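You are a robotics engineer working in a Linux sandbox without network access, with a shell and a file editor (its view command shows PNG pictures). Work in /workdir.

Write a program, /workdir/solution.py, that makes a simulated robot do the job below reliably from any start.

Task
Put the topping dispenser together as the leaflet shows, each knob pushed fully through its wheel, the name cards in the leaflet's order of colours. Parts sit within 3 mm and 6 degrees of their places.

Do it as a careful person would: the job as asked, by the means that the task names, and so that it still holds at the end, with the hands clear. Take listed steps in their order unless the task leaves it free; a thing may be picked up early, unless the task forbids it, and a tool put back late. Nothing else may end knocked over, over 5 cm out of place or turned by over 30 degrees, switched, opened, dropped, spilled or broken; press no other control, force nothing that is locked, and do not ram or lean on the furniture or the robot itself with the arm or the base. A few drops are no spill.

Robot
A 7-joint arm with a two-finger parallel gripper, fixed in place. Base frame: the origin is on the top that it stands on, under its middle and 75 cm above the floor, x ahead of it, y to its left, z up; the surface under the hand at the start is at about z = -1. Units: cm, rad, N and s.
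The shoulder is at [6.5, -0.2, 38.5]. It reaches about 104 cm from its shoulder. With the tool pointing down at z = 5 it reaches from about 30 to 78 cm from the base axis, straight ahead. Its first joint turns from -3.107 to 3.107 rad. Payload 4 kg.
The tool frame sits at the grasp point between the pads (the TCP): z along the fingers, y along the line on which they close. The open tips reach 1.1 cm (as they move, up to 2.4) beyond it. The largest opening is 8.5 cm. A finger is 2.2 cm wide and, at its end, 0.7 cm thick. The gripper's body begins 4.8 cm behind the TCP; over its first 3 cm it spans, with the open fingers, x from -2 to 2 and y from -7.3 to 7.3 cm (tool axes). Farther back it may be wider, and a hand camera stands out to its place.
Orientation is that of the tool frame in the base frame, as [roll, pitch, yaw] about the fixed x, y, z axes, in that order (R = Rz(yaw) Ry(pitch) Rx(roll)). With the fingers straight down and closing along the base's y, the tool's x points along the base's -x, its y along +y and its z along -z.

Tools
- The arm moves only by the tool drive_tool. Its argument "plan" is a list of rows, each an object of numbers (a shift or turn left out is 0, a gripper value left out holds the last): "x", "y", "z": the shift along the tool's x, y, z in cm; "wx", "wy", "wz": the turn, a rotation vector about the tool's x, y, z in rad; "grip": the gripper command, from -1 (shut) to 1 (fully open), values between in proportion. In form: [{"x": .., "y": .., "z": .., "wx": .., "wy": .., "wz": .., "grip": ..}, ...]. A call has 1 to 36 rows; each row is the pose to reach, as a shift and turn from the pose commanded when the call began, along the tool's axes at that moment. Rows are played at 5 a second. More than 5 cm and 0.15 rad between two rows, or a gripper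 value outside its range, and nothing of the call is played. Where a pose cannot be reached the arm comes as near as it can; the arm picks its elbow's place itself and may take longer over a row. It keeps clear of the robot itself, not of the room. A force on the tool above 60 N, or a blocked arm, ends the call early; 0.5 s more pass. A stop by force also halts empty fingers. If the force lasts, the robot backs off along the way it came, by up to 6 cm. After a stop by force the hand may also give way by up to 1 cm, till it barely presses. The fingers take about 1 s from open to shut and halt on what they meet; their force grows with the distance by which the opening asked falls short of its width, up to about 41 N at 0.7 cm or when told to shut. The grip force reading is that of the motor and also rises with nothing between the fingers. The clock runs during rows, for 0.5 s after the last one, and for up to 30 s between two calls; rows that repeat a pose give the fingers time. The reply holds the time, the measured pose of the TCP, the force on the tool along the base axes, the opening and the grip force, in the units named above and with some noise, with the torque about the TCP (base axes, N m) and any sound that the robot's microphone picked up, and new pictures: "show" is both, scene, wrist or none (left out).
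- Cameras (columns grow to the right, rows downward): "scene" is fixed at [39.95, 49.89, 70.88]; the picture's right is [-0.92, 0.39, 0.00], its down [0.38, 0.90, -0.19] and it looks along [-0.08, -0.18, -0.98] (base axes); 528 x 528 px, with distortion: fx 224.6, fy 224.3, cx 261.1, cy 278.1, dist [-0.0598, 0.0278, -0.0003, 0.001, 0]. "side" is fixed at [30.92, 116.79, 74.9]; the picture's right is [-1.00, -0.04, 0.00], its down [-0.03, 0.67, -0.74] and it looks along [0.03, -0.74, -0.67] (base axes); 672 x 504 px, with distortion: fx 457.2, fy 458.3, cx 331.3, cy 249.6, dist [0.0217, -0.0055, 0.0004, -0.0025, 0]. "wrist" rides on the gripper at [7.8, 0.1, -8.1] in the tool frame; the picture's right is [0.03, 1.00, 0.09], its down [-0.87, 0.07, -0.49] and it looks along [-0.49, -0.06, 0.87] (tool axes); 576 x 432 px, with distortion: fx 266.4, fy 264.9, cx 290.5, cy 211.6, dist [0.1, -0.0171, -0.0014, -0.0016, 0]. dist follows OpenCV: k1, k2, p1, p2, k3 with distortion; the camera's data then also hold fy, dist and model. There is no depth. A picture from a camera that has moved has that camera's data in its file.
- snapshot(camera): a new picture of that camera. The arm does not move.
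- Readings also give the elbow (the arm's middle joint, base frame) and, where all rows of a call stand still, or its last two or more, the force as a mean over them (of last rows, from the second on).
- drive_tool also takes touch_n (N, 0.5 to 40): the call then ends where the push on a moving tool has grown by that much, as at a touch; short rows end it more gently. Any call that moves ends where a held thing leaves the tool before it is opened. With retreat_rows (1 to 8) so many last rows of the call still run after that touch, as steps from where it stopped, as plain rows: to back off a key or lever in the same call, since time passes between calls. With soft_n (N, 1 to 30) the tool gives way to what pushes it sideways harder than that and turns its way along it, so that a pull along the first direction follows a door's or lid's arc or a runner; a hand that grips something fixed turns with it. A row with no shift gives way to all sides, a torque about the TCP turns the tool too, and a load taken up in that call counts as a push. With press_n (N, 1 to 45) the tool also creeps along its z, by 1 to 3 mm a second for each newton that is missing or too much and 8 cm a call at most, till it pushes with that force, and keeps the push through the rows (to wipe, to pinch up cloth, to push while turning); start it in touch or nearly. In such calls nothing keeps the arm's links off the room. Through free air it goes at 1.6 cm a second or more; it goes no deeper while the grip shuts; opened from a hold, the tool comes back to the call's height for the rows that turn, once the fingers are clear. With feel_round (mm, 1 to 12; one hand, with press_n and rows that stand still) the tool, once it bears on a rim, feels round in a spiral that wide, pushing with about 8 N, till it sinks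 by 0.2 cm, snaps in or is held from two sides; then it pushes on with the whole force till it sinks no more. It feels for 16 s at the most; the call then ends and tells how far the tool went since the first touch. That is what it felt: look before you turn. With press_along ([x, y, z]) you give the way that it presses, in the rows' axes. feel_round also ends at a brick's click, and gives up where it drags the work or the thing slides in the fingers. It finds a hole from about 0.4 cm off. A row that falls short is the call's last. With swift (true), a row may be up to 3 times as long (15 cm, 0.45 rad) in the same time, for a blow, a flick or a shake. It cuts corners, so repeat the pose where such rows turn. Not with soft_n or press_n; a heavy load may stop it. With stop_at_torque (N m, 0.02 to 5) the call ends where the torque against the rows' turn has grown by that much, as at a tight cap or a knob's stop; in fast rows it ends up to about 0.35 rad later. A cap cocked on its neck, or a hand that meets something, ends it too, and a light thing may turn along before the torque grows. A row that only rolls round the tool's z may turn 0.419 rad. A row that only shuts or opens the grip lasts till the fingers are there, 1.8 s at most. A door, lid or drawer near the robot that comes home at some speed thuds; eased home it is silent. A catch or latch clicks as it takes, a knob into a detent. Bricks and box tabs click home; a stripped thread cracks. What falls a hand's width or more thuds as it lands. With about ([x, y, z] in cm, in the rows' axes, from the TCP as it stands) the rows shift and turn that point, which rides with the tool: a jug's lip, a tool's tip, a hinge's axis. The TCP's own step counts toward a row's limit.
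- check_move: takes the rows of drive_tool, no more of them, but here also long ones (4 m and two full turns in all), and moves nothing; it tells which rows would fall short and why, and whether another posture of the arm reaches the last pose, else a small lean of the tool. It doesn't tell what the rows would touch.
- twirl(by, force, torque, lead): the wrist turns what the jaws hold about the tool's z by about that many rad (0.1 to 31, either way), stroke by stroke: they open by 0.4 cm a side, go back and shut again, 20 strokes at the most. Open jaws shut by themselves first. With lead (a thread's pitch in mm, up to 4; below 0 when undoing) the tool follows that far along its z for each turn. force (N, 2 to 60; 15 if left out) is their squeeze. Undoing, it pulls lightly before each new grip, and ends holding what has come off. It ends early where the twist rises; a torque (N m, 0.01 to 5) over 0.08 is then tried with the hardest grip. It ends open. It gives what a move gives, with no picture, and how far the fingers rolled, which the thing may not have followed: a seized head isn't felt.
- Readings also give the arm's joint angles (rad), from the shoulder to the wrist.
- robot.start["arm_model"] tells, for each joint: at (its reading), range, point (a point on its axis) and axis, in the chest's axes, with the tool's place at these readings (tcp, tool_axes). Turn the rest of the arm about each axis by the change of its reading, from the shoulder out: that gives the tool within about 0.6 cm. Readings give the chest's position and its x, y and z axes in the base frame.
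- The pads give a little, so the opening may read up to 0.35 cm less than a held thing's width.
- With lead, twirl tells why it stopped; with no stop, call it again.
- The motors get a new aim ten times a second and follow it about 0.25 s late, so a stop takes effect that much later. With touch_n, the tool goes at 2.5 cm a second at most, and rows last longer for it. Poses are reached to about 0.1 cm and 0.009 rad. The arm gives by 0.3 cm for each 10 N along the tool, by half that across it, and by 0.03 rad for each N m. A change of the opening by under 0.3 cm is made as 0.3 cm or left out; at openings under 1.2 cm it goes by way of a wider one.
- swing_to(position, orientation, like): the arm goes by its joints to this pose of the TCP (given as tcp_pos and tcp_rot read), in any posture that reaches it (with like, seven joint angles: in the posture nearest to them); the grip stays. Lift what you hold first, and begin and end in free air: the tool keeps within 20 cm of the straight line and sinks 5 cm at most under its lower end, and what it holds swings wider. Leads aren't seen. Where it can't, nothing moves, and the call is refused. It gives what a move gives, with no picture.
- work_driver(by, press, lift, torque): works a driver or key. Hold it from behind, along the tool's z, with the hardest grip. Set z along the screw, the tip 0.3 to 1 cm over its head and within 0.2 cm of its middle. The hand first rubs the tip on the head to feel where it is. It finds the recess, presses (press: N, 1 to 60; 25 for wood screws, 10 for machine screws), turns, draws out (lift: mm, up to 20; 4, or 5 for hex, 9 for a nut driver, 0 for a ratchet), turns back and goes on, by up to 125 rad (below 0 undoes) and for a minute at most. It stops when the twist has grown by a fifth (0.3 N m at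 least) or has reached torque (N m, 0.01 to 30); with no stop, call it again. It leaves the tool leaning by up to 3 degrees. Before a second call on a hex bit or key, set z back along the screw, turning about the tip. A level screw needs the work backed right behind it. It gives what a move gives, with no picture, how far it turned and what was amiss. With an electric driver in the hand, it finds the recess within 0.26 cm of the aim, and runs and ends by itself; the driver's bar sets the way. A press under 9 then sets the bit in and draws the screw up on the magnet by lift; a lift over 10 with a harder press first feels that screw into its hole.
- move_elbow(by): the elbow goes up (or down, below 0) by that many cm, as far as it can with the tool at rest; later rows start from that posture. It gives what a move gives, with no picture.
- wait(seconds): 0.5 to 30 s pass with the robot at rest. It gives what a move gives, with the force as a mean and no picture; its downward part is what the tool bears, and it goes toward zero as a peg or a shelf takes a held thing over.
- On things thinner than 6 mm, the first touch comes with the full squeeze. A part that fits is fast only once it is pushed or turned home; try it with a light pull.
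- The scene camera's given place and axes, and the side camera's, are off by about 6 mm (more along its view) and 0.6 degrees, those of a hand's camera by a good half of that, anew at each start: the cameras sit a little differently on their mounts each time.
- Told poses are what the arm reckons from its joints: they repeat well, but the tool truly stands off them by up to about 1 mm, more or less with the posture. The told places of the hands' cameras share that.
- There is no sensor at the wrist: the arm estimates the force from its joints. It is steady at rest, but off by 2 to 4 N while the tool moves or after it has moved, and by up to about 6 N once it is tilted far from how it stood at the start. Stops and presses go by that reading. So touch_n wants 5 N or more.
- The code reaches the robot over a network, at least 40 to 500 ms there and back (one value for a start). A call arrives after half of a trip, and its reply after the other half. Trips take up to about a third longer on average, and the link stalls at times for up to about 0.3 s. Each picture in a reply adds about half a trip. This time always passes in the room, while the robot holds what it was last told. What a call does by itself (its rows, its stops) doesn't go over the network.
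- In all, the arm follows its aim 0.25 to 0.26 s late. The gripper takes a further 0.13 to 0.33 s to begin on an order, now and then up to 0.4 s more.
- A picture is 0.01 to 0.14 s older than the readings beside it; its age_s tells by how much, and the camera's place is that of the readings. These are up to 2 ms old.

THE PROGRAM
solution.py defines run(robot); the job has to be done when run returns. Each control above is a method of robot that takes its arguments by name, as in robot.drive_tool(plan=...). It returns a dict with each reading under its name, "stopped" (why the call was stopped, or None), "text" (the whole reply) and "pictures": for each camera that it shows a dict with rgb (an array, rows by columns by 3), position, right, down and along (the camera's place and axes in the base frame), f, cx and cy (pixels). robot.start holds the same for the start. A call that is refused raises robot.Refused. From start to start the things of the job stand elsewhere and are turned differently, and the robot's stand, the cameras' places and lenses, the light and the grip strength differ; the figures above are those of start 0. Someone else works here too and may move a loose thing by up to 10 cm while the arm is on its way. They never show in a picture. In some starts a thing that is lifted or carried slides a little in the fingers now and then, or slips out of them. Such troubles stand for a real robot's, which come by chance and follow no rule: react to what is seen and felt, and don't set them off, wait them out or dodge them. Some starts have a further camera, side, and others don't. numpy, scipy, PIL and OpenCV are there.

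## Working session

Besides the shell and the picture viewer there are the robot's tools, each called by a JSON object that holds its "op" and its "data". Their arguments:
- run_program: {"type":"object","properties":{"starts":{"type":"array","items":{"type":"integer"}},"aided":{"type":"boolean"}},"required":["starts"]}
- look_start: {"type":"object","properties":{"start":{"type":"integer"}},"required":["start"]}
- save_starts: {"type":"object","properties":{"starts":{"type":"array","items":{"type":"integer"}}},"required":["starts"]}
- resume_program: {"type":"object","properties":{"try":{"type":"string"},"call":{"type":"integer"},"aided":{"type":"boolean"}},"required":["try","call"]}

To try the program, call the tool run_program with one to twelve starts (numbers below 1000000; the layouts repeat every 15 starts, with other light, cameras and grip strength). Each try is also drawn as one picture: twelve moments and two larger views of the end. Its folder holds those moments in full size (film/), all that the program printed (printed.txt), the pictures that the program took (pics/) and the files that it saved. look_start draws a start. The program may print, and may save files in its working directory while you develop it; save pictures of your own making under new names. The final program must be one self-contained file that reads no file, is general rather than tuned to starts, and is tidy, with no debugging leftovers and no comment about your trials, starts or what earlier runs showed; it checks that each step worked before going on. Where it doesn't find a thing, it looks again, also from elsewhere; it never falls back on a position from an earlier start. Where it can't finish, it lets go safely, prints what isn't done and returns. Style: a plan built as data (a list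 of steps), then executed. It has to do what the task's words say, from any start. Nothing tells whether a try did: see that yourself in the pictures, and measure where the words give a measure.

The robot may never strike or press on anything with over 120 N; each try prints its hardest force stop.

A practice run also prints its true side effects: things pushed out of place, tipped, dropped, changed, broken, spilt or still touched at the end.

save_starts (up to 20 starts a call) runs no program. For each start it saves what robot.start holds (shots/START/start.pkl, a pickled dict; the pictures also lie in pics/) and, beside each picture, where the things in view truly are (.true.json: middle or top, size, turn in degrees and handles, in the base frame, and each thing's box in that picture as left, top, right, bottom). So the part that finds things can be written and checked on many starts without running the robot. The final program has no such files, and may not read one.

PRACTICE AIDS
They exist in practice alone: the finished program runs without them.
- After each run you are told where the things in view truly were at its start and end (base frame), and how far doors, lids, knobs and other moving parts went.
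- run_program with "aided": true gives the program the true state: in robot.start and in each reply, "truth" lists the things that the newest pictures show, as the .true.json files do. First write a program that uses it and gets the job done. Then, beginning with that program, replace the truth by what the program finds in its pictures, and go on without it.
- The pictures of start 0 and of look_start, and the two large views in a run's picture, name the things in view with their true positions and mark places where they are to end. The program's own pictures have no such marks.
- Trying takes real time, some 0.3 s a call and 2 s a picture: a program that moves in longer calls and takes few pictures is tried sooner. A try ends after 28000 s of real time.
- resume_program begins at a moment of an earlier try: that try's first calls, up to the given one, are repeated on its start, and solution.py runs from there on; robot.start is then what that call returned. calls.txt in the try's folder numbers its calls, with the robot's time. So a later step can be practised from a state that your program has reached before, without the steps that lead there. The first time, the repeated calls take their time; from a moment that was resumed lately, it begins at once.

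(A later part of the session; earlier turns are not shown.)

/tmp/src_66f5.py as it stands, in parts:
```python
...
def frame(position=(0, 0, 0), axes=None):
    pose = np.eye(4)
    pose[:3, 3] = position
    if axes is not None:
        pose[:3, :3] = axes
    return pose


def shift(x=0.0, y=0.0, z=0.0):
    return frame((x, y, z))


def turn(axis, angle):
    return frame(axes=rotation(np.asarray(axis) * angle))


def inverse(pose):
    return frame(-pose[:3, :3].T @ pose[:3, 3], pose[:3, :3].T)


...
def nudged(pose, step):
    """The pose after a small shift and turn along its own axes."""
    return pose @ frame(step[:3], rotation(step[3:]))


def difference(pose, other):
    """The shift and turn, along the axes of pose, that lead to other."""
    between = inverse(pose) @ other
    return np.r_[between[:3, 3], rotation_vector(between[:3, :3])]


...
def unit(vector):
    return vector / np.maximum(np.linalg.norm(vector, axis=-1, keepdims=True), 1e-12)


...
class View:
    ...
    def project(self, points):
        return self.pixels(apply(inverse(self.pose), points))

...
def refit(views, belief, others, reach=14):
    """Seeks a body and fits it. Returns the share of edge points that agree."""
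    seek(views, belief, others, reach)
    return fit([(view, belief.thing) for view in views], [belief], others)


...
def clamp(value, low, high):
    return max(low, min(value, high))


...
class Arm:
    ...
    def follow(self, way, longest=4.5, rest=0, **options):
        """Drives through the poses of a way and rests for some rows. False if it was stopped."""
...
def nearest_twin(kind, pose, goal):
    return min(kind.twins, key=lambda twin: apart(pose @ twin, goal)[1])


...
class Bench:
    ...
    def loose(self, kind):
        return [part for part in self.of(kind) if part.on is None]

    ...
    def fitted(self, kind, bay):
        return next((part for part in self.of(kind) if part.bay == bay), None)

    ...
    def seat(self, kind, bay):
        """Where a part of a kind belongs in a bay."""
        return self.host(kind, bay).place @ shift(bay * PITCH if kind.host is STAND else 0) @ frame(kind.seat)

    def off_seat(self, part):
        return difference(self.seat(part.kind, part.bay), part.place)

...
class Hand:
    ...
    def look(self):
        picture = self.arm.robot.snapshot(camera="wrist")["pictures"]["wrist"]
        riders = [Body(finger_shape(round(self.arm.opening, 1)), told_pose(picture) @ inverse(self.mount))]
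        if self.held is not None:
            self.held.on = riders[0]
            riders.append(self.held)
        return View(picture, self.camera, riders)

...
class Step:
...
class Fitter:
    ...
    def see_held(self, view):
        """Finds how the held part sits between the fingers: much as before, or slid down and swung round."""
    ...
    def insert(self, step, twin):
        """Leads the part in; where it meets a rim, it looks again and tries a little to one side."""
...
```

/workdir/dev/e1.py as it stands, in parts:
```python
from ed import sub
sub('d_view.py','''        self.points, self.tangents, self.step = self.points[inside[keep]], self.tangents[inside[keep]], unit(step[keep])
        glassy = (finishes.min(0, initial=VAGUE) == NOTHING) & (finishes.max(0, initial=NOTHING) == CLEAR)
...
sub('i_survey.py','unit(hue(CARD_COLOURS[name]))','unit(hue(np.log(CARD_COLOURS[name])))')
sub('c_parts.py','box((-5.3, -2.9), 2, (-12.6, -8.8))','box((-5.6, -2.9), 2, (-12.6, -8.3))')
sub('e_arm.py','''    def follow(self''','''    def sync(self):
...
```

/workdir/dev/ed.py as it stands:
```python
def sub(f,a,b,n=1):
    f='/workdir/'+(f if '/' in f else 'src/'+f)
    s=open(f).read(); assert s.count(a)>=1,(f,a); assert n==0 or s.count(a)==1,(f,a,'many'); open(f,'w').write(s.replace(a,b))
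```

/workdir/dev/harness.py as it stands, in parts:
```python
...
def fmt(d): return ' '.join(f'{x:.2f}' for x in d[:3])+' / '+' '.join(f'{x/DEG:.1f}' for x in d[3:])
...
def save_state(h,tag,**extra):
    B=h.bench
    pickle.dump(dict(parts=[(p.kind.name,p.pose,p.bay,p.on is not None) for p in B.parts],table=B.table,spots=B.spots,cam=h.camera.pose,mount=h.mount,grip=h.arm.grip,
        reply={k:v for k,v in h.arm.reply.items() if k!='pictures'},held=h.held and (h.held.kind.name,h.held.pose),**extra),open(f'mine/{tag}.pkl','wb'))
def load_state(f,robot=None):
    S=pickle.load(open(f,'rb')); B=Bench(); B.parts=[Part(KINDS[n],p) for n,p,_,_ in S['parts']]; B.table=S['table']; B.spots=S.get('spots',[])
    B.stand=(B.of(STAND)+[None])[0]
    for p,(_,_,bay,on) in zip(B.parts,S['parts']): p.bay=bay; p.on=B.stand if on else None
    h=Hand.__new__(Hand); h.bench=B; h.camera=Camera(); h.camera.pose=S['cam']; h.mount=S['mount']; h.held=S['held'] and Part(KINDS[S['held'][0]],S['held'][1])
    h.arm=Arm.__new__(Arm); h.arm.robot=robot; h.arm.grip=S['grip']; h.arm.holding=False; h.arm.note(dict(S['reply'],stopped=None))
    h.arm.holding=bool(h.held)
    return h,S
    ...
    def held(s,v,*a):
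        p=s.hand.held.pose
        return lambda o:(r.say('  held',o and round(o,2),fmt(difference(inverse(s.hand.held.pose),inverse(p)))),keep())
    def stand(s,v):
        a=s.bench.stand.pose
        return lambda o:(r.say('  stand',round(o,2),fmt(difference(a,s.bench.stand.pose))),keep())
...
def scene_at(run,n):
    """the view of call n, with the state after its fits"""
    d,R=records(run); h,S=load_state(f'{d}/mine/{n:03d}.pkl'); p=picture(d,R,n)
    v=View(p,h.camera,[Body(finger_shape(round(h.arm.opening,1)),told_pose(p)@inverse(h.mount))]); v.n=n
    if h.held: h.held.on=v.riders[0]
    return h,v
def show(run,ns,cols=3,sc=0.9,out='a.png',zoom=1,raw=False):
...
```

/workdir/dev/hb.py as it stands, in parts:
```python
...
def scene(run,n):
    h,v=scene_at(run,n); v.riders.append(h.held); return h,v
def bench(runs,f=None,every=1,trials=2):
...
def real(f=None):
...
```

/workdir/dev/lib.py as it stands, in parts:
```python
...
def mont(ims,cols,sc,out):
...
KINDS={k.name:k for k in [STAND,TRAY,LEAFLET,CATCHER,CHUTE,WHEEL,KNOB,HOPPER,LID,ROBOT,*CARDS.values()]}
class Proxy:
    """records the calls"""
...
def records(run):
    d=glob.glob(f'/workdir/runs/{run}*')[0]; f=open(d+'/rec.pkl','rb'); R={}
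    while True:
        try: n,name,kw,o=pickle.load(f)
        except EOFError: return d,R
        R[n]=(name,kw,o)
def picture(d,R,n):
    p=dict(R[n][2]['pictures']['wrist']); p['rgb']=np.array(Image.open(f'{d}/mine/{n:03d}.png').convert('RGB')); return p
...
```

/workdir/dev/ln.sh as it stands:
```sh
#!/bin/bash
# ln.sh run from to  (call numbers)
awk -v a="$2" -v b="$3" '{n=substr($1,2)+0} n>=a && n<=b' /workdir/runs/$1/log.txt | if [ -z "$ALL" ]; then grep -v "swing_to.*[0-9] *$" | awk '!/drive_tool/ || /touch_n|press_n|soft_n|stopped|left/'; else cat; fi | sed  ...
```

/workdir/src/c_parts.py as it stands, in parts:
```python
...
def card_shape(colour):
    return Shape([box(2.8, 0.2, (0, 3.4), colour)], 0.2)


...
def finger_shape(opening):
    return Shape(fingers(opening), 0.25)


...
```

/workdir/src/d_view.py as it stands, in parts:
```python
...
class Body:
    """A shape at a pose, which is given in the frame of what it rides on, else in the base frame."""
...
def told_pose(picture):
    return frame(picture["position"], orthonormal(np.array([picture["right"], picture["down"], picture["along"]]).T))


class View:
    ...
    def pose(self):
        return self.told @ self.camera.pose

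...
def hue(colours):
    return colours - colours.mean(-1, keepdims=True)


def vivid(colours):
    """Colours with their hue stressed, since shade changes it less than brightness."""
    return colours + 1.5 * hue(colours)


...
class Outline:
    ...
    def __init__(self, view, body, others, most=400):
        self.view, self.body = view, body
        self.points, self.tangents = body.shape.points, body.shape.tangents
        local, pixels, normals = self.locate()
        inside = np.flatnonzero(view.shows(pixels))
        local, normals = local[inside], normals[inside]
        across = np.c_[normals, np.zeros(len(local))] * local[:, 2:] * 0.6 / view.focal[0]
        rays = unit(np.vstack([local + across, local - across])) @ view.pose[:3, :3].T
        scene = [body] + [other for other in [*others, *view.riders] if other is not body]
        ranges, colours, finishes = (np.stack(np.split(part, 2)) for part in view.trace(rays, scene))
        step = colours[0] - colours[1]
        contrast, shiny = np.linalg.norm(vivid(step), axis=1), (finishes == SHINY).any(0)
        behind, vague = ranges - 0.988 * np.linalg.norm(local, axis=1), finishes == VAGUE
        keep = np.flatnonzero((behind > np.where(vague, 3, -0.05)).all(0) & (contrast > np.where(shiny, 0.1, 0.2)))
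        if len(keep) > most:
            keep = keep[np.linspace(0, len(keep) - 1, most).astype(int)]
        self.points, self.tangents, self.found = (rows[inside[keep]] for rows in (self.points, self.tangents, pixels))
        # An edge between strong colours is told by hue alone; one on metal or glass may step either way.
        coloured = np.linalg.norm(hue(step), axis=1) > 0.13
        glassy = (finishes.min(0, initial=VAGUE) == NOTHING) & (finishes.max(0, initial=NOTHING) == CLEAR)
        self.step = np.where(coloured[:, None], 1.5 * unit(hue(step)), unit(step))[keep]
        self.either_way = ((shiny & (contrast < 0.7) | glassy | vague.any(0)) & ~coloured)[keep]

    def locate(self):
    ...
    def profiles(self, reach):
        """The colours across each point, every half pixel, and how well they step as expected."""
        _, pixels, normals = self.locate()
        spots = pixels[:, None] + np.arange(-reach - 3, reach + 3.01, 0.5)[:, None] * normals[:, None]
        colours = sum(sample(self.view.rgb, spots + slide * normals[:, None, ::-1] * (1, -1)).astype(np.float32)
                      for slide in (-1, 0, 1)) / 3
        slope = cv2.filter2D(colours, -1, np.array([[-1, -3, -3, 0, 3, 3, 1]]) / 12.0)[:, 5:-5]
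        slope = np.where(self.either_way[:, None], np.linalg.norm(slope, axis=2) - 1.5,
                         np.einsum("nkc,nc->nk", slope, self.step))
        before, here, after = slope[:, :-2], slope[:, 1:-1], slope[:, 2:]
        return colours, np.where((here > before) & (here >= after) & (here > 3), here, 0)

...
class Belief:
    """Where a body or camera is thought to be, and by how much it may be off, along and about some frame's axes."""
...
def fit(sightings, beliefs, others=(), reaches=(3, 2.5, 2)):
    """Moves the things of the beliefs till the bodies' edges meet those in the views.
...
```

```bash
cd /workdir/dev; ./ln.sh 032_start44 525 560 | head -60; cat > /tmp/t.py <<'E'
from harness import *
show('032_start44',[538,541,543],cols=3,sc=0.8,zoom=2)
E
PYTHONPATH=. python /tmp/t.py; ls /workdir/runs/032_start44/mine | grep "^5[3-5]"| tr '\n' ' '
```

```text
[529 settle lid 0.8 0 -0.03 -0.02 / 0.1 -0.1 -0.4
[529 settle lid 0.86 -0.01 -0.01 -0.01 / 0 0.0 -0.1
[529 STEP 20 teal card (right) 12:00:12
[529 take teal card [25.1 65.3 0.2] tilt 0 w 5.6
[534 settle teal card 0.88 0.01 0.03 0.01 / -0.2 0 -0.0
[535 3 t9 [25.08 65.22 4.19] F [-2.3, 1.9, 0.3] w 6.45 0.1 
[538 held 0.47 -0.24 0.01 -0.21 / 0 4.8 -0.0
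[541 held 0.35 0.16 0.01 0.40 / 0 -5.6 0.0
[541 stand 0.8 -0.02 -0.01 0 / 0 0.0 -0.0
[542 3 t9 [24.59 31.94 12.3 ] F [1.0, 0.2, 0.2] w 5.61 18.0 
[543 TROUBLE in see_held it can't be made out between the fingers
[543 lay_down [ 48.6 -19.5 -0.3]
[548 held 0.4 0.20 0.01 0.38 / 0 -6.0 -0.0
[549 8 t8 [ 48.75 -19.39 4.32] F [-1.8, 1.0, 0.5] w 5.61 18.2 
[551 look_again [24.6 31.9 12.3]
534.pkl 534.png 538.pkl 538.png 541.pkl 541.png 543.pkl 543.png 548.pkl 548.png 555.pkl 555.png 557.pkl 557.png 559.pkl 559.png Traceback (most recent call last):
  File "/tmp/t.py", line 1, in <module>
    from harness import *
  File "/workdir/dev/harness.py", line 1, in <module>
    from lib import *
  File "/workdir/dev/lib.py", line 8, in <module>
    exec(compile(_src,_f,'exec'))
    ~~~~^^^^^^^^^^^^^^^^^^^^^^^^^
  File "/tmp/src_66f5.py", line 8, in <module>
    import cv2
ModuleNotFoundError: No module named 'cv2'
```

```bash
cd /workdir/dev; echo $PYTHONPATH; python - <<'E'
from harness import *
show('032_start44',[538,541,543,548],cols=2,sc=1,zoom=3)
E
```

```text
(no output)
```

View /workdir/v/a.png

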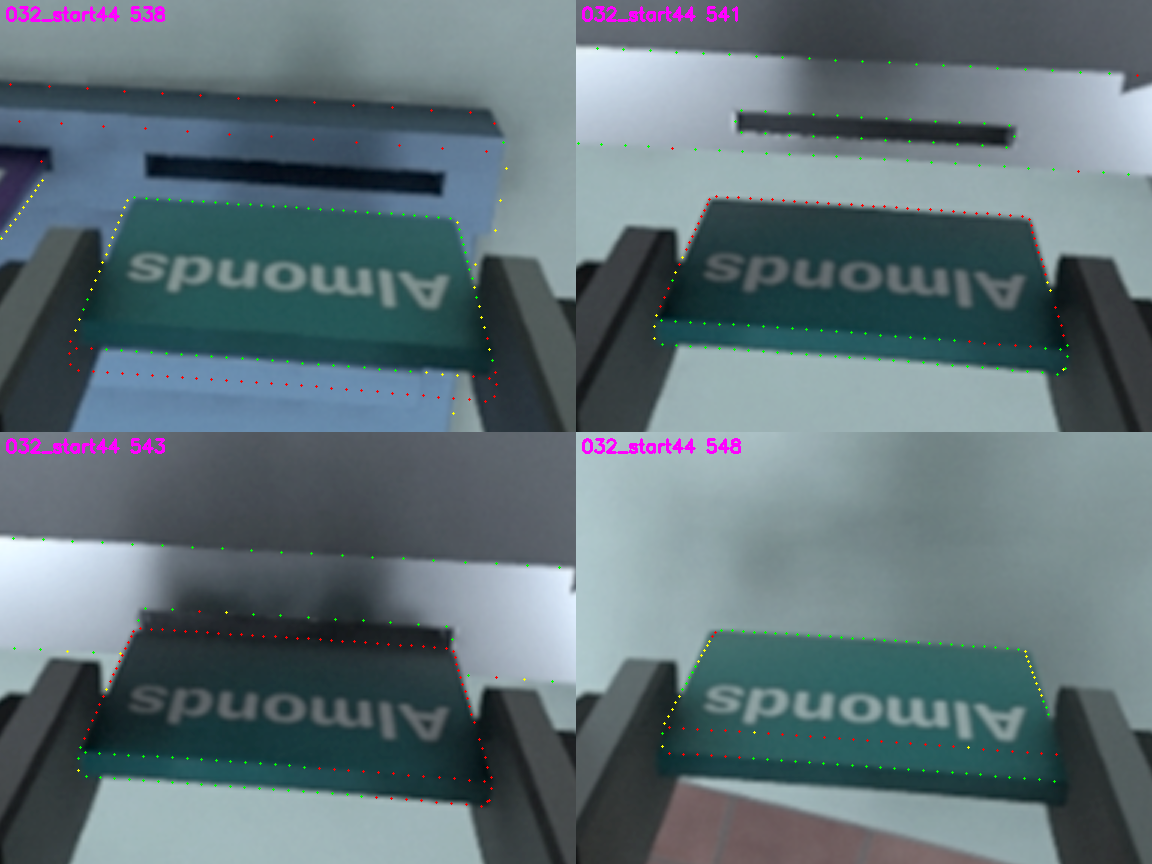

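```bash
cd /workdir/dev; cat hb.py t42.py dry.py dryr.py ed.py; cp -r /workdir/src /tmp/src_bak4
```

```text
"""benchmark of see_held"""
from harness import *
import re,collections
BAD={('031_start32',1043),('031_start32',1045),('031_start32',1047),('031_start35',439),('031_start35',441),('031_start35',443)}
def cases(runs):
    for d in sorted(sum([glob.glob(f'/workdir/runs/{a}*') for a in runs],[])):
        run=d.split('/')[-1]
        for l in open(d+'/log.txt'):
            if ' take ' in l: ins=False; k=0
            if 'insert tilt' in l or 'push' in l: ins=True
            if ' held ' in l and 'thing' not in l and not ins:
                k+=1; n=int(l.split()[0][1:])
                if k in (2,3) and (run,n) not in BAD and not (run=='031_start32' and 360<n<890): yield run,n
def scene(run,n):
    h,v=scene_at(run,n); v.riders.append(h.held); return h,v
def bench(runs,f=None,every=1,trials=2):
    rng=np.random.default_rng(1); T=collections.defaultdict(list); t0=time.time()
    for run,n in list(cases(runs))[::every]:
        h,v=scene(run,n); p=h.held; ref=p.pose; F=Fitter(h); tool=v.riders[0].pose; sink=unit(-tool[2,:3]*(1,0,1))
        for t in range(trials+1):
            d=rng.uniform(0.15,0.9); pitch=rng.normal(0,9)*(t%2)+rng.normal(0,1); dx=rng.normal(0,0.1)
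            if t==0: d,pitch,dx=0,rng.normal(0,0.5),rng.normal(0,0.02)
            p.pose=moved(shift(z=1.3)@turn(Y,pitch*DEG)@shift(z=-1.3)@ref,-d*sink+dx*X)
            try: (f or Fitter.see_held)(F,v)
            except Trouble: pass
            tip=(0,KNOB_TIP,0) if p.kind is KNOB else (0,0,0)
            e=tool[:3,:3]@(apply(p.pose,tip)-apply(ref,tip)); a=apart(p.pose,ref)[1]/DEG
            T[p.kind.name.split()[-1],t>0].append(math.hypot(*e[:2])<0.12 and abs(e[2])<0.22 and a<3)
    print(' | '.join(f"{k} {sum(T[k,False])}/{len(T[k,False])} {sum(T[k,True])}/{len(T[k,True])}" for k in sorted({k for k,_ in T})),f'{time.time()-t0:.0f}s',flush=True)
def real(f=None):
    for run,n0,ns in (('031_start32',1038,(1043,1045,1047)),('031_start35',433,(439,441,443)),('031_start32',137,(142,)),('031_start36',223,(228,))):
        while not os.path.exists(f'/workdir/runs/{run}/mine/{n0:03d}.pkl'): n0+=1
        b=scene(run,n0)[0].held.pose
        for n in ns:
            h,v=scene(run,n); h.held.pose=b
            try: a=(f or Fitter.see_held)(Fitter(h),v)
            except Trouble: a=0
            c=shift(z=1.3); print(' ',run,n,round(a,2),fmt(difference(c,h.held.pose@inverse(b)@c)),'g',unit(-v.riders[0].pose[2,:3]).round(1))
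from harness import *
import re,collections
# replay the surveys
for run in sys.argv[1:]:
    h,S=load_state(f'/workdir/runs/{run}/mine/step0.pkl'); B=h.bench; old=list(B.parts); V=all_views(run,h.camera); sv=Survey(h); sv.views=[v for n,v in V.items() if n<=S['n']][:17]
    B.parts=[p for p in old if p.kind in (ROBOT,STAND)]; t0=time.process_time()
    sv.search([LEAFLET], lambda kind: [squares(B.stand.pose, (-30, 66), (-6, 44), 14)])
    sv.search(ON_TABLE,sv.anywhere); sv.views=[v for n,v in V.items() if n<=S['n']]; sv.search(ON_TRAY,sv.on_tray)
    print(run,f'{time.process_time()-t0:.0f}s',len(B.parts),len(old),' '.join(f"{p.kind.name.split()[-1][:4]} {p.merit[0]:.2f}"+(f'#{p.merit[1]}' if p.merit[1] not in (9,17) else '')+('' if min(np.linalg.norm(o.middle-p.middle) for o in old if o.kind is p.kind)<0.3 else '!!') for p in B.parts[2:]),flush=True)
"""dry run of the choices"""
from harness import *
def dry(h,colours=('orange','purple','teal'),verbose=False):
    B=h.bench; F=Fitter(h); out=[]; arm=h.arm
    def goto(p): h.route(p); arm.pose=arm.aim=p; arm.joints=joints_for(p)
    def at(p): arm.pose=arm.aim=p; arm.joints=joints_for(p)
    def take(t):
        tool=t.part.place@t.grasp.pose; arm.opening=t.grasp.opening; goto(backed(tool)); B.parts.remove(t.part); t.part.pose=inverse(t.grasp.pose); h.held=t.part; arm.opening=t.grasp.width; at(moved(tool,LIFT*Z))
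        if verbose: out.append(f'{t.part.kind.name[:4]}{t.cost:.1f}')
    def put(pose,bay=None):
        p=h.held; tool=pose@inverse(p.pose); h.held=None; p.pose=pose; p.on=None; B.add(p,bay); at(backed(tool))
    def lay(pose): out.append('lay-'+h.held.kind.name); goto(moved(pose@inverse(h.held.pose),3*Z)); put(pose)
    F.take,F.lay_down=take,lay; F.bring=lambda st,tw:(goto(F.tool_for(st,tw,STANDOFF)),put(B.seat(st.kind,st.bay)@tw,st.bay)); F.insert=F.work_in=F.push_home=lambda *a:None; F.let_go=lambda *a:None; F.sits=lambda *a:True
    for st in make_plan(colours):
        try:
            for _ in range(6):
                if F.advance(st): break
            else: out.append(f'LOOP {st}')
        except Trouble as t: out.append(f'FAIL {st} {t} {[p.middle[:2].round().tolist() for p in B.loose(st.kind)]}'); return out
    return out
if __name__=='__main__':
    for run in sys.argv[1:]:
        h,S=load_state(f'/workdir/runs/{run}/mine/step0.pkl'); t=time.time(); print(run,h.bench.stand.pose[:2,3].round(),round(heading(h.bench.stand.pose)/DEG),*dry(h,verbose=True),f'{time.time()-t:.0f}s',flush=True)
from dry import *
seed=int(sys.argv[1]); rng=np.random.default_rng(seed); runs=[r for r in sorted(glob.glob('/workdir/runs/03*/mine/step0.pkl')+glob.glob('/workdir/runs/04*/mine/step0.pkl')) if '031_start35' not in r]; t0=time.time(); n=0
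while time.time()-t0<float(sys.argv[2]):
    f=runs[rng.integers(len(runs))]; h,S=load_state(f); B=h.bench; s=rng.integers(15); st=true_stand(s); st[2,3]=B.table
    M=st@rest(*rng.normal(0,2,2),0,rng.normal(0,4))@inverse(B.stand.pose)
    for p in B.parts[1:]: p.pose=M@p.pose
    B.spots=[apply(M,(*q,0))[:2] for q in B.spots]
    if min(Room(B.parts[:1],-9).gap(p.pose,p.kind.hull) for p in B.parts[1:] if p.kind is not LEAFLET)<-0.3 or max(math.hypot(p.middle[0]-6,p.middle[1]) for p in B.parts)>88: continue
    n+=1; os.makedirs('/tmp/mine',exist_ok=True); os.chdir('/tmp'); save_state(h,f'dry{seed}_{n}'); o=dry(h)
    if o: print(f'{seed}_{n}',s,B.stand.pose[:2,3].round(),round(heading(B.stand.pose)/DEG),*o,flush=True)
print(n)
def sub(f,a,b,n=1):
    f='/workdir/'+(f if '/' in f else 'src/'+f)
    s=open(f).read(); assert s.count(a)>=1,(f,a); assert n==0 or s.count(a)==1,(f,a,'many'); open(f,'w').write(s.replace(a,b))
```

```bash
cd /workdir/dev; cat > ag.py <<'E'
"""agreement at the recorded poses, per kind"""
from harness import *
import collections
T=collections.defaultdict(list)
for d in sorted(sum([glob.glob(f'/workdir/runs/{a}*') for a in sys.argv[1:]],[])):
    run=d.split('/')[-1]; _,R=records(run)
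    for l in open(d+'/log.txt'):
        w=l.split()
        if len(w)>3 and w[2] in('held','settle'):
            n=int(w[0][1:])
            if not os.path.exists(f'{d}/mine/{n:03d}.pkl'): continue
            h,S=load_state(f'{d}/mine/{n:03d}.pkl')
            nm=h.held.kind.name if w[2]=='held' and h.held else ' '.join(w[3:5]) if w[4]=='card' else w[3]
            if not ('card' in nm or nm in('wheel','tray')): continue
            p=picture(d,R,n); v=View(p,h.camera,[Body(finger_shape(round(h.arm.opening,1)),told_pose(p)@inverse(h.mount))])
            if w[2]=='held': h.held.on=v.riders[0]; v.riders.append(h.held); b=h.held
            else:
                c=h.bench.loose(KINDS[nm]); 
                if not c: continue
                b=min(c,key=lambda p:np.linalg.norm(p.middle-h.arm.pose[:3,3]))
                if np.linalg.norm(b.middle-h.arm.pose[:3,3])>12: continue
            a=fit([(v,b)],[Belief(b,0.1,2)],h.bench.parts); p0=b.pose; bad=[]
            for dd in ((0.8,0.5,0),(-0.5,-0.9,0)):
                b.pose=p0@frame(dd); bad.append(fit([(v,b)],[Belief(b,0.05,1)],h.bench.parts))
            T[w[2],nm].append((a,max(bad)))
for k,v in sorted(T.items()):
    v=np.array(v); print(k,len(v),'true',np.percentile(v[:,0],[0,10,50]).round(2),'off',np.percentile(v[:,1],[50,90,100]).round(2))
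E
python ag.py 031 032; python - <<'E'
from ed import *
sub('d_view.py','''def vivid(colours):''','''def tint(colours):
    """The part of a colour that shade doesn't change."""
    return hue(np.log(colours + 0.05))


def vivid(colours):''')
sub('d_view.py','''        # An edge between strong colours is told by hue alone; one on metal or glass may step either way.
        coloured = np.linalg.norm(hue(step), axis=1) > 0.13
        glassy = (finishes.min(0, initial=VAGUE) == NOTHING) & (finishes.max(0, initial=NOTHING) == CLEAR)
        self.step = np.where(coloured[:, None], 1.5 * unit(hue(step)), unit(step))[keep]
        self.either_way = ((shiny & (contrast < 0.7) | glassy | vague.any(0)) & ~coloured)[keep]
''','''        # Either side of an edge may be the brighter one on metal, on glass and between strong colours.
        self.step, self.tint_step = unit(step)[keep], (tint(colours[0]) - tint(colours[1]))[keep]
        self.coloured = np.linalg.norm(self.tint_step, axis=1) > 0.28
        glassy = (finishes.min(0, initial=VAGUE) == NOTHING) & (finishes.max(0, initial=NOTHING) == CLEAR)
        self.either_way = (shiny & (contrast < 0.7) | glassy | vague.any(0))[keep] | self.coloured
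''')
sub('d_view.py','''        slope = cv2.filter2D(colours, -1, np.array([[-1, -3, -3, 0, 3, 3, 1]]) / 12.0)[:, 5:-5]
        slope = np.where(self.either_way[:, None], np.linalg.norm(slope, axis=2) - 1.5,
                         np.einsum("nkc,nc->nk", slope, self.step))
''','''        slope, tinting = (cv2.filter2D(values, -1, np.array([[-1, -3, -3, 0, 3, 3, 1]]) / 12.0)[:, 5:-5]
                          for values in (colours, tint(colours / 255)))
        slope = np.where(self.either_way[:, None], np.linalg.norm(slope, axis=2) - 1.5,
                         np.einsum("nkc,nc->nk", slope, self.step))
        share = np.einsum("nkc,nc->nk", tinting, self.tint_step) / ((self.tint_step ** 2).sum(1, keepdims=True) + 1e-9)
        slope[self.coloured] *= np.clip(share[self.coloured] / 0.1, 0, 1)
''')
sub('c_parts.py','box(2.8, 0.2, (0, 3.4), colour)','box(2.8, 0.2, (0, 3.4), colour, SHINY)')
E
python ag.py 031 032
```

```text
('held', 'orange card') 38 true [0.5  0.53 0.82] off [0.03 0.46 0.62]
('held', 'purple card') 28 true [0.1  0.54 0.72] off [0.03 0.21 0.36]
('held', 'teal card') 25 true [0.41 0.59 0.8 ] off [0.02 0.1  0.13]
('held', 'wheel') 176 true [0.51 0.56 0.59] off [0.12 0.15 0.2 ]
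('settle', 'orange card') 7 true [0.89 0.89 0.89] off [0.29 0.31 0.32]
('settle', 'purple card') 6 true [0.88 0.89 0.89] off [0.15 0.27 0.33]
('settle', 'teal card') 8 true [0.01 0.53 0.89] off [0.29 0.39 0.43]
('settle', 'wheel') 30 true [0.03 0.7  0.77] off [0.16 0.2  0.32]
('held', 'orange card') 38 true [0.55 0.57 0.84] off [0.22 0.41 0.43]
('held', 'purple card') 28 true [0.15 0.61 0.72] off [0.15 0.29 0.56]
('held', 'teal card') 25 true [0.43 0.68 0.82] off [0.23 0.31 0.44]
('held', 'wheel') 176 true [0.46 0.52 0.58] off [0.13 0.15 0.22]
('settle', 'orange card') 7 true [0.89 0.89 0.89] off [0.27 0.28 0.28]
('settle', 'purple card') 6 true [0.82 0.85 0.89] off [0.26 0.33 0.4 ]
('settle', 'teal card') 8 true [0.01 0.53 0.89] off [0.31 0.46 0.51]
('settle', 'wheel') 30 true [0.09 0.74 0.81] off [0.1  0.15 0.32]
```

```bash
cd /workdir/dev; python - <<'E'
from hb import *
run='032_start44'
h,v=scene(run,538); 
b=inverse(nudged(inverse(h.held.pose),np.r_[-0.24,0.01,-0.21,0,4.8*DEG,0]))
for n in (538,541,543,548):
    h,v=scene(run,n); h.held.pose=b; a=Fitter(h).see_held(v); print(n,round(a,2),fmt(difference(inverse(h.held.pose),inverse(b))))
bench(['031'],every=2); real()
E
```

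```text
538 0.74 0.04 0.01 0.00 / -0.0 -1.2 -0.1
541 0.82 0.09 0.01 0.00 / -0.1 -1.8 0.0
543 0.55 0.00 0.02 0.10 / -0.1 -1.3 -0.0
548 0.79 0.09 0.01 0.01 / -0.1 -1.9 -0.0
card 18/18 35/36 | catcher 6/6 8/12 | chute 18/18 36/36 | hopper 9/9 18/18 | lid 14/14 28/28 | wheel 19/19 38/38 68s
  031_start32 1043 0.73 -0.00 0.00 -0.00 / 0.0 -0.1 -0.0 g [0.1 0.  1. ]
  031_start32 1045 0.65 -0.02 0.00 0.00 / 0.0 -1.2 -0.0 g [0.2 0.  1. ]
  031_start32 1047 0.67 0.00 0.00 -0.00 / 0.0 0.4 -0.0 g [0.2 0.  1. ]
  031_start35 439 0.43 -0.13 -0.02 0.07 / -0.3 15.0 0.4 g [0.3 0.  0.9]
  031_start35 441 0.42 -0.24 0.00 0.06 / -0.0 12.8 -0.0 g [0.6 0.  0.8]
  031_start35 443 0.41 -0.19 0.02 0.13 / -0.3 14.8 0.3 g [0.6 0.  0.8]
  031_start32 142 0.69 0.28 0.00 0.24 / -0.0 -1.2 -0.0 g [0.5 0.  0.9]
  031_start36 228 0.61 -0.00 -0.00 0.67 / 0.4 -0.3 0.2 g [0. 0. 1.]
```

```bash
cd /workdir/dev; ALL=1 ./ln.sh 032_start44 200 267 | grep -v "swing_to" | cut -c1-110
```

```text
[200 2 [21.48 20.36 19.44] F [-0.1, 1.8, -0.8] w 2.52 25.3 
[201 20 t8 [21.52 20.34 15.56] F [-1.2, 1.0, 3.0] w 2.52 25.3 
[201 inserted wheel (middle) probes 1 [-0.01 -0. 0.08]
[202 2 [21.49 20.36 15.44] F [-1.4, 0.9, 0.5] w 3.19 0 
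[203 5 [22.6 20.59 22.38] F [0.4, 0.7, -0.1] w 3.19 0 
[206 stand 0.88 0.03 0 -0.01 / 0 0.0 0.0
[206 host 0.92 0.03 0.04 0 / 0 0 -0.2
[206 measure wheel (middle) 0.73 -0.08 0 -0.03 / -0.4 -7.7 -0.4
[206 STEP 7 wheel (right) 11:38:45
[206 STEP 8 knob (left) 11:38:45
[206 take knob [33.1 50.3 2. ] tilt 1 w 1.95
[207 2 [30.36 18.58 21.3 ] F [-2.1, 0.3, 1.4] w 3.19 0.2 
[209 settle knob 0.81 0.01 -0.04 -0.01 / 1.3 -0.5 -1.1
[210 3 t9 [36.36 51.48 5.08] F [-1.0, 0.8, -0.5] w 3.19 0 
[211 2 [36.35 51.48 5.11] F [-1.5, 0.9, 0.2] w 1.89 22.9 
[212 5 [36.39 51.51 7.68] F [-1.9, 0.3, -0.1] w 1.89 22.5 
[213 held 0.75 0.02 0.01 0 / -0.2 0.4 0.4
[214 2 [36.4 51.48 12.92] F [0.8, 1.0, -1.0] w 1.89 22.6 
[216 held 0.79 0 0.01 0 / 0 -0.4 0.1
[216 stand 0.82 0.02 -0.01 0.01 / 0 0 -0.2
[216 host 0.68 -0.03 -0.02 0 / -0.1 0 0.0
[217 3 t9 [34.63 12.91 14.94] F [-0.6, 1.0, -1.3] w 1.89 22.5 
[218 held 0.76 0.01 0.01 0 / 0.1 0.1 -0.1
[218 stand 0.79 -0.04 0 0 / 0 0.0 0.1
[218 host 0.72 0 0.01 0 / 0 0.1 0.0
[219 8 [33.74 12.64 14.92] F [1.2, 0.7, -0.2] w 1.89 22.9 
[220 held 0.71 0.01 0 0 / 0.1 0.1 -0.1
[220 stand 0.85 0.02 -0.02 0 / 0 0.0 -0.0
[220 host 0.72 0.01 0 0 / 0 0.0 0.1
[221 24 [33.39 12.58 14.92] F [2.4, 0.7, 0.8] w 1.89 22.9 
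[221 push -4.90 0.13 [ 0. -2. 1.]
[222 24 [32.98 12.5 14.96] F [1.7, 2.6, 1.9] w 1.89 22.5 
[222 push -4.51 0.24 [ 2. -2. 2.]
[223 24 [32.57 12.39 14.93] F [6.6, 2.2, 1.5] w 1.89 22.7 
[223 push -4.09 0.32 [ 0. -7. 2.]
[224 24 [32.16 12.33 14.9 ] F [6.4, 2.3, 1.7] w 1.89 23.1 
[224 push -3.68 0.41 [ 1. -7. 2.]
[225 24 [31.77 12.24 14.86] F [4.7, 1.8, 4.6] w 1.89 22.5 
[225 push -3.27 0.44 [ 1. -5. 5.]
[226 24 [31.33 12.09 14.84] F [6.3, 3.0, 3.4] w 1.91 22.8 
[226 push -2.81 0.39 [ 1. -7. 3.]
[227 24 [30.9 12. 14.91] F [3.8, 0.8, 2.4] w 1.91 23.2 
[227 push -2.38 0.43 [-0. -4. 2.]
[228 24 [30.51 11.88 14.86] F [5.1, 2.7, 1.6] w 1.91 23.1 
[228 push -1.98 0.45 [ 1. -6. 2.]
[229 24 [30.07 11.76 14.88] F [3.9, 2.0, 0.5] w 1.91 23.3 
[229 push -1.52 0.39 [ 1. -4. 1.]
[230 24 [29.7 11.65 14.9 ] F [7.0, 2.9, 4.3] w 1.91 22.9 
[230 push -1.14 0.47 [ 1. -8. 4.]
[231 24 [29.3 11.56 14.88] F [4.1, 3.3, 3.6] w 1.91 22.9 
[231 push -0.73 0.44 [ 2. -5. 4.]
[232 24 [28.9 11.43 14.92] F [3.2, 0.8, 1.9] w 1.91 23.1 
[232 push -0.32 0.44 [-0. -3. 2.]
[233 24 [28.6 11.32 14.9 ] F [5.5, 1.0, 4.2] w 1.91 22.9 
[233 push 0.02 0.52 [-0. -6. 4.]
[234 24 [28.55 11.32 14.93] F [8.2, 0.9, 8.2] w 1.91 22.6 
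[234 push 0.06 0.56 [-1. -8. 8.]
[235 4 [28.57 11.3 14.94] F [0.6, -0.8, -0.2] w 1.91 22.7 
[236 stand 0.69 0.02 0.03 0 / 0 0.0 -0.3
[236 host 0.78 -0.06 0.17 0 / -0.1 0 0.4
[236 push 0.50 -6.99 [-1. -0. -0.]
[237 3 [28.49 11.61 14.96] F [2.7, 0.0, 1.4] w 1.91 22.9 
[238 stand 0.65 0 0.05 0 / 0 0 0.3
[238 host 0.74 -0.02 -0.01 0 / -0.1 0.1 -0.4
[238 push 0.56 -1.15 [-1. -3. 1.]
[239 1 [28.52 11.45 14.95] F [0.9, -0.4, -0.7] w 1.91 22.6 
[240 2 [28.66 11.49 15.03] F [2.3, -0.2, 1.3] w 2.29 0.1 
[241 5 [28.45 11.82 21.96] F [-0.8, 0.8, 0.6] w 2.31 0.1 
[244 stand 0.76 0.03 -0.03 0 / 0 0 -0.2
[244 host 0.91 0.05 -0.08 0.01 / 0 0 0.1
[244 measure knob (left) 0.46 -0.05 -0.11 -0.05 / 1.0 2.9 -0.2
[244 STEP 9 knob (middle) 11:42:54
[244 take knob [32.7 58.6 2. ] tilt 0 w 1.95
[245 2 [32.86 7.49 22.27] F [-0.7, -0.3, 0.6] w 3.13 0.1 
[247 settle knob 0.81 -0.06 0 -0.01 / 0.5 2.0 -1.0
[248 3 t9 [36.1 59.06 5.09] F [-0.5, 1.1, 0.6] w 3.13 0 
[249 2 [36.09 59.06 5.1 ] F [-0.5, 1.5, 1.3] w 1.91 21.8 
[250 5 [36.11 59.02 7.65] F [-0.7, 0.9, 0.8] w 1.91 22.2 
[251 held 0.76 0.03 0.01 0 / -0.3 0.6 0.5
[252 2 [36.1 59. 12.96] F [0.1, 0.4, -0.6] w 1.89 22.4 
[254 held 0.7 0.05 0 0 / -0.1 0.9 -0.1
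[254 stand 0.8 -0.04 0.01 0 / 0 0 0.0
[254 host 0.77 -0.06 -0.01 0 / 0 0 -0.0
[255 3 t9 [31.86 22.9 14.91] F [-0.5, -0.8, 0.5] w 1.89 22.2 
[256 held 0.71 0.01 0 0 / 0.1 0.1 -0.1
[256 stand 0.86 -0.01 0.03 0 / 0 0.0 -0.0
[256 host 0.75 0 -0.01 0 / 0 0.1 -0.0
[257 8 [31.01 22.68 14.97] F [0.9, 1.3, 1.0] w 1.89 22.0 
[258 held 0.76 0.01 0 0 / 0 -0.1 -0.1
[258 stand 0.9 0.01 -0.04 0 / 0 0.0 0.0
[258 host 0.72 -0.03 0 0 / 0 0 -0.2
[259 24 [30.63 22.54 14.94] F [-0.5, 0.9, 1.6] w 1.91 21.8 
[259 push -4.91 0.11 [1. 0. 2.]
[260 24 [30.15 22.42 14.88] F [1.9, 0.9, 0.2] w 1.91 22.2 
[260 push -4.42 0.12 [ 0. -2. 0.]
[261 24 [29.68 22.36 14.94] F [3.0, 1.5, 0.9] w 1.91 22.4 
[261 push -3.95 0.14 [ 1. -3. 1.]
[262 24 [29.35 22.24 15.01] F [5.0, 1.8, 3.0] w 1.91 22.1 
[262 push -3.60 0.30 [ 0. -5. 3.]
[263 24 [29.13 22.23 15.02] F [7.7, 3.3, 5.5] w 1.91 21.8 
[263 push -3.42 0.61 [ 1. -8. 6.]
[264 24 [28.94 22.2 14.89] F [10.8, 1.1, 4.1] w 1.91 22.7 
[264 push -3.24 0.68 [ -2. -11. 4.]
[265 24 [28.7 22.13 14.83] F [9.5, 1.5, 4.1] w 1.91 22.3 
[265 push -2.99 0.59 [ -1. -10. 4.]
[266 24 [27.81 22.75 14.51] F [-1.8, -1.9, 0.6] w 0.23 0.1 stopped in row 15: the held thing left the tool; th
[266 TROUBLE in advance it slipped out of the fingers
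[266 look_again [27.8 22.8 14.5]
[267 1 [27.82 22.64 18.07] F [-1.3, -0.1, -0.5] w 0.92 0 
```

```bash
cd /workdir/dev; grep " held " ../runs/032_start44/log.txt | awk '{ if ($5>0.15||$5<-0.15||$7>0.15||$7<-0.15) print }' | cut -c1-80; grep "^\[266 .*drive" ../runs/032_start44/log.txt; python - <<'E'
from harness import *
run='032_start44'; ims=[]
for n in (258,269,271,273,275):
    try: h,v=scene_at(run,n)
    except Exception as e: print(n,e); continue
    c=np.int32(v.project(h.bench.seat(KNOB,0)[:3,3]-h.bench.stand.pose[:3,1]*1.5)); r=130 if n==258 else 65
    im=np.pad(v.rgb,((200,200),(200,200),(0,0)))[c[1]+200-r:c[1]+200+r,c[0]+200-int(1.3*r):c[0]+200+int(1.3*r)]
    ims.append((255*(cv2.resize(im,(520,400),interpolation=cv2.INTER_CUBIC)/255.)**0.7).astype(np.uint8))
mont(ims,3,0.85,'a.png')
E
```

```text
[266 663s]     drive_tool 24  [27.81 22.75 14.51] F [-1.8, -1.9, 0.6] w 0.23 0.1
[366 995s]   held 0.43 -0.82 -0.03 -0.28 / -0.6 21.2 0.5
[538 1394s]   held 0.47 -0.24 0.01 -0.21 / -0.0 4.8 -0.0
[541 1399s]   held 0.35 0.16 0.01 0.40 / -0.0 -5.6 0.0
[548 1420s]   held 0.4 0.20 0.01 0.38 / -0.0 -6.0 -0.0
[266 663s]     drive_tool 24  [27.81 22.75 14.51] F [-1.8, -1.9, 0.6] w 0.23 0.1 stopped in row 15: the held thing left the tool; the commanded pose is now the measured one
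```

View /workdir/v/a.png

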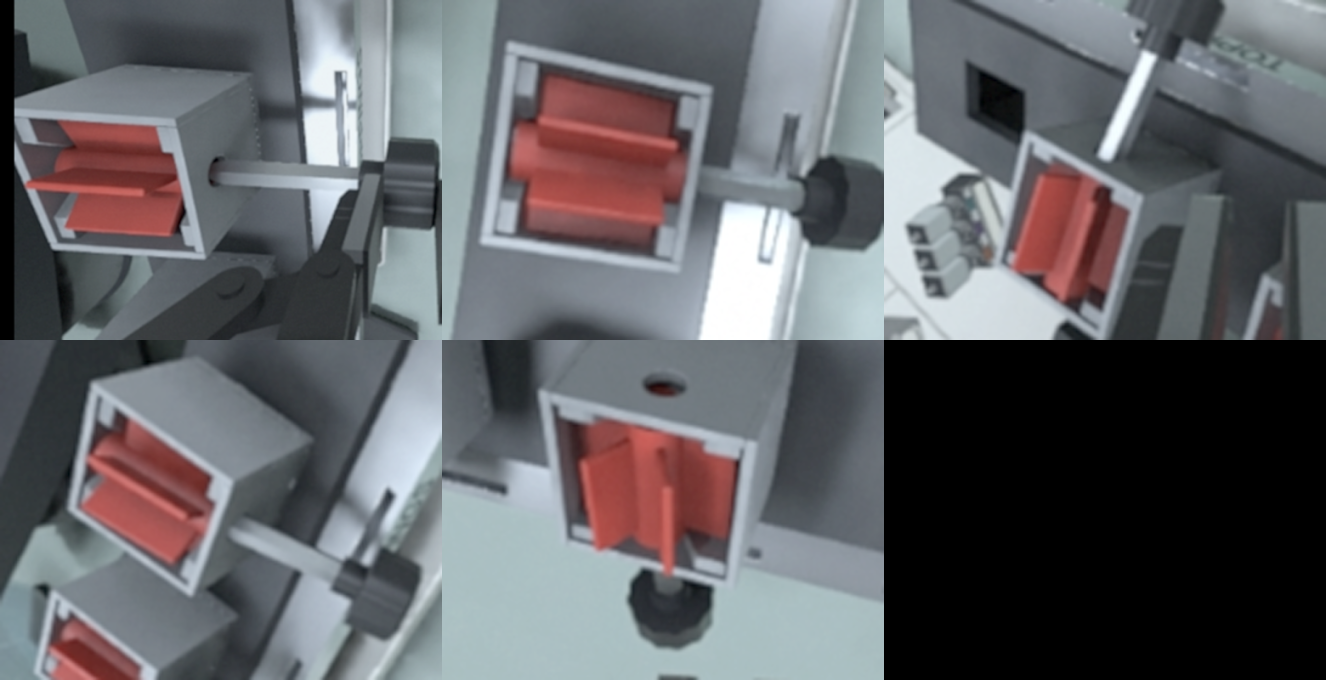

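```bash
cd /workdir/dev; cat > kx.py <<'E'
"""knob experiments"""
from harness import *
class X_:
    def __init__(s,robot,run,n,bay):
        s.r=Proxy(robot,n); s.h,S=load_state(f'/workdir/runs/{run}/mine/{n:03d}.pkl',s.r); s.F=Fitter(s.h); s.B=s.h.bench; s.arm=s.h.arm; s.bay=bay; s.step=Step(KNOB,bay)
        s.seat=s.B.seat(KNOB,bay); s.twin=nearest_twin(KNOB,s.seat,s.arm.pose@s.h.held.pose); s.grasp=s.twin@inverse(s.h.held.pose)
        s.chute=s.B.fitted(CHUTE,bay); s.wheel=s.B.fitted(WHEEL,bay); s.c0=s.chute.pose; s.s0=s.B.stand.pose; s.k0=s.h.held.pose
    def tool(s,depth,angle=0,down=0,aside=0): return s.seat@shift(aside,depth,-down)@turn(Y,angle)@s.grasp
    def reached(s): return difference(s.seat,s.arm.pose@inverse(s.grasp))
    def see(s,tag=''):
        f=np.array(s.arm.reply['force'])@s.seat[:3,:3]; m=np.array(s.arm.reply['moment'])@s.seat[:3,:3]
        v=s.h.look(); B=s.B; k=s.h.held
        if k: a=refit([v],Belief(k,(0.1,0.03,0.1),(2,0.1,1),k.pose@shift(y=KNOB_HEAD)),B.parts,10)
        refit([v],Belief(B.stand,(0.2,0.2,0.01),(0.5,0.05,0.7)),B.parts)
        b=refit([v],Belief(s.chute,(0.1,0.1,0.01),(3,0.3,1.5),s.chute.pose@shift(0,2.8,SPIGOT)),B.parts,12)
        c=refit([v],Belief(s.wheel,(0.05,0.1,0.1),(2,5,1)),B.parts,12)
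        dc=difference(s.c0,s.chute.pose); ds=difference(s.s0,B.stand.pose); dw=B.off_seat(s.wheel)
        out=f'{tag} at {s.reached()[:3].round(2)} F {f.round(0)} Mx {m[0]:.2f} w {s.arm.opening} | stand y{ds[1]:.2f} | chute y{dc[1]:.2f} p{dc[3]/DEG:.1f} yaw{dc[5]/DEG:.1f} | wheel z{dw[2]:.2f} p{dw[3]/DEG:.1f} s{dw[4]/DEG:.0f}'
        if k:
            dk=difference(s.k0@shift(y=KNOB_HEAD)@inverse(s.twin),k.pose@shift(y=KNOB_HEAD)@inverse(s.twin)); out+=f' | knob x{dk[0]:.2f} z{dk[2]:.2f} p{dk[3]/DEG:.1f} yaw{dk[5]/DEG:.1f}'
        print(out); save_state(s.h,f'{s.r.n:03d}')
E
cat > /workdir/solution.py <<'E'
import sys
sys.path.insert(0,'/workdir/dev')
from kx import *
def run(robot):
  x=X_(robot,'032_start44',258,0); strokes=STROKES*22*DEG
  try:
    depth,give,stalls=x.reached()[1],0.0,0
    for k in range(16):
        most = 0.6 + 0.06 * stalls + clamp(-depth, 0, 0.25)
        aims = depth + np.linspace(give, min(give + 0.5, most), len(STROKES))
        x.arm.follow([x.tool(a, s, 0.05 + 0.45 * give) for a, s in zip(aims, strokes)],rest=3)
        depth=x.reached()[1]; give=aims[-1]-depth; x.see(f'g{give:.2f}')
        if depth>0: break
  except Exception as e: print(traceback.format_exc()[-300:])
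E
```

```text
(no output)
```

{"op": "resume_program", "data": {"try": "032_start44", "call": 258}}

```text
start 44: the program ran to its end; ended at 663 s after 13 calls; force stops 0; side effects: none; picture: runs/033_start44/film.png
truly, at the start (base frame, cm): topping dispenser stand middle [22.5, 20.6, 4.0], turned 105.0 degrees; crumb catcher middle [39.7, 18.6, 0.5], turned 100.0 degrees; granola name card middle [27.1, 50.2, 1.8], turned -82.0 degrees; wheel chute middle [11.9, 46.4, 3.0], turned 108.0 degrees; portion wheel middle [14.1, 54.2, 1.8], turned 97.0 degrees; dispenser knob middle [33.2, 50.3, 2.0], turned 111.0 degrees; topping hopper middle [48.6, -19.6, 5.5], turned 109.0 degrees; hopper lid middle [46.5, -4.9, 1.4], turned 106.0 degrees; raisins name card middle [26.1, 57.7, 1.8], turned 96.0 degrees; wheel chute middle [32.5, 39.8, 3.0], turned 45.0 degrees; portion wheel middle [8.8, 64.8, 1.8], turned 58.0 degrees; dispenser knob middle [32.7, 58.6, 2.0], turned 98.0 degrees; topping hopper middle [32.0, -18.2, 5.5], turned 105.0 degrees; hopper lid middle [33.2, -3.4, 1.4], turned 81.0 degrees; almonds name card middle [25.1, 65.2, 1.8], turned -82.0 degrees; wheel chute middle [46.3, 44.1, 3.0], turned 91.0 degrees
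truly, at the end (base frame, cm): topping dispenser stand middle [22.4, 20.6, 4.0], turned 105.0 degrees; crumb catcher middle [23.6, 20.8, 1.1], turned 105.0 degrees; granola name card middle [27.0, 50.3, 1.8], turned -83.0 degrees; wheel chute middle [24.3, 10.2, 10.6], turned 105.0 degrees; portion wheel middle [24.8, 10.3, 12.3], turned 102.0 degrees; dispenser knob middle [26.3, 10.7, 11.9], turned 102.0 degrees; topping hopper middle [48.6, -19.6, 5.5], turned 109.0 degrees; hopper lid middle [46.5, -4.9, 1.4], turned 106.0 degrees; raisins name card middle [26.1, 57.7, 1.8], turned 96.0 degrees; wheel chute middle [23.4, 41.9, 2.5], turned -78.0 degrees; portion wheel middle [22.9, 20.8, 12.9], turned 106.0 degrees; dispenser knob middle [27.2, 21.8, 10.0], turned 106.0 degrees; topping hopper middle [32.0, -18.2, 5.5], turned 105.0 degrees; hopper lid middle [33.2, -3.4, 1.4], turned 81.0 degrees; almonds name card middle [25.1, 65.3, 1.8], turned -83.0 degrees; wheel chute middle [22.1, 20.5, 11.0], turned 105.0 degrees
g0.11 at [ 0.07 -4.91  0.02] F [ 1. -3.  0.] Mx -0.10 w 1.91 | stand y0.01 | chute y-0.06 p-2.3 yaw0.3 | wheel z-0.32 p0.9 s-4 | knob x-0.00 z0.01 p2.1 yaw0.6
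g-0.02 at [ 0.05 -4.28 -0.07] F [ 0. -2. -1.] Mx -0.34 w 1.91 | stand y0.01 | chute y-0.05 p-3.3 yaw0.4 | wheel z-0.25 p2.0 s-4 | knob x0.03 z0.03 p3.5 yaw0.7
g0.06 at [ 0.06 -3.86 -0.  ] F [-0. -4.  1.] Mx -0.05 w 1.91 | stand y0.02 | chute y-0.17 p-6.0 yaw0.6 | wheel z-0.32 p2.6 s-9 | knob x0.04 z0.07 p4.4 yaw0.9
g0.27 at [ 0.06 -3.57  0.07] F [ 0. -5.  3.] Mx -0.38 w 1.91 | stand y0.01 | chute y-0.17 p-6.5 yaw0.6 | wheel z-0.23 p2.9 s-6 | knob x0.06 z0.10 p4.8 yaw0.8
g0.58 at [ 0.21 -3.38  0.03] F [  2. -10.   4.] Mx -0.59 w 1.91 | stand y-0.01 | chute y-0.16 p-7.9 yaw0.7 | wheel z-0.08 p5.5 s1 | knob x0.06 z0.15 p5.8 yaw1.2
g0.57 at [ 0.14 -3.1  -0.1 ] F [-1. -9.  3.] Mx -0.58 w 1.91 | stand y0.32 | chute y-0.05 p-5.9 yaw0.7 | wheel z0.12 p5.0 s-1 | knob x0.13 z0.13 p7.2 yaw1.7
bot.drive_tool(plan=plan, **options), [self.aim, *poses[:len(rows)]])
    ~~~~~~~~~^^^^^^^^^^^^^^^^^^^^^^^^^^^^^^^^^^^^^^^^^^^^^^^^^^^^^^^^^^^^^^^^^^^^^^^^^^^^^
  File "/tmp/src_8943.py", line 753, in note
    raise Trouble("it slipped out of the fingers")
lib.Trouble: it slipped out of the fingers
```

```bash
cd /workdir/dev; cat > /workdir/solution.py <<'E'
import sys
sys.path.insert(0,'/workdir/dev')
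from kx import *
def run(robot):
  x=X_(robot,'032_start44',258,0); strokes=STROKES*22*DEG
  try:
    depth,give,stalls=x.reached()[1],0.0,0
    for k in range(18):
        most = 0.6
        aims = depth + np.linspace(give, min(give + 0.5, most), len(STROKES))
        x.arm.follow([x.tool(a, s, 0.1) for a, s in zip(aims, strokes)],rest=3)
        give=aims[-1]-x.reached()[1]; x.see(f'g{give:.2f}')
        x.seat=x.B.seat(KNOB,0); depth=x.reached()[1]
        if depth>0.05 or difference(x.c0,x.chute.pose)[3]<-13*DEG: break
  except Exception as e: print(traceback.format_exc()[-100:])
E
```

```text
(no output)
```

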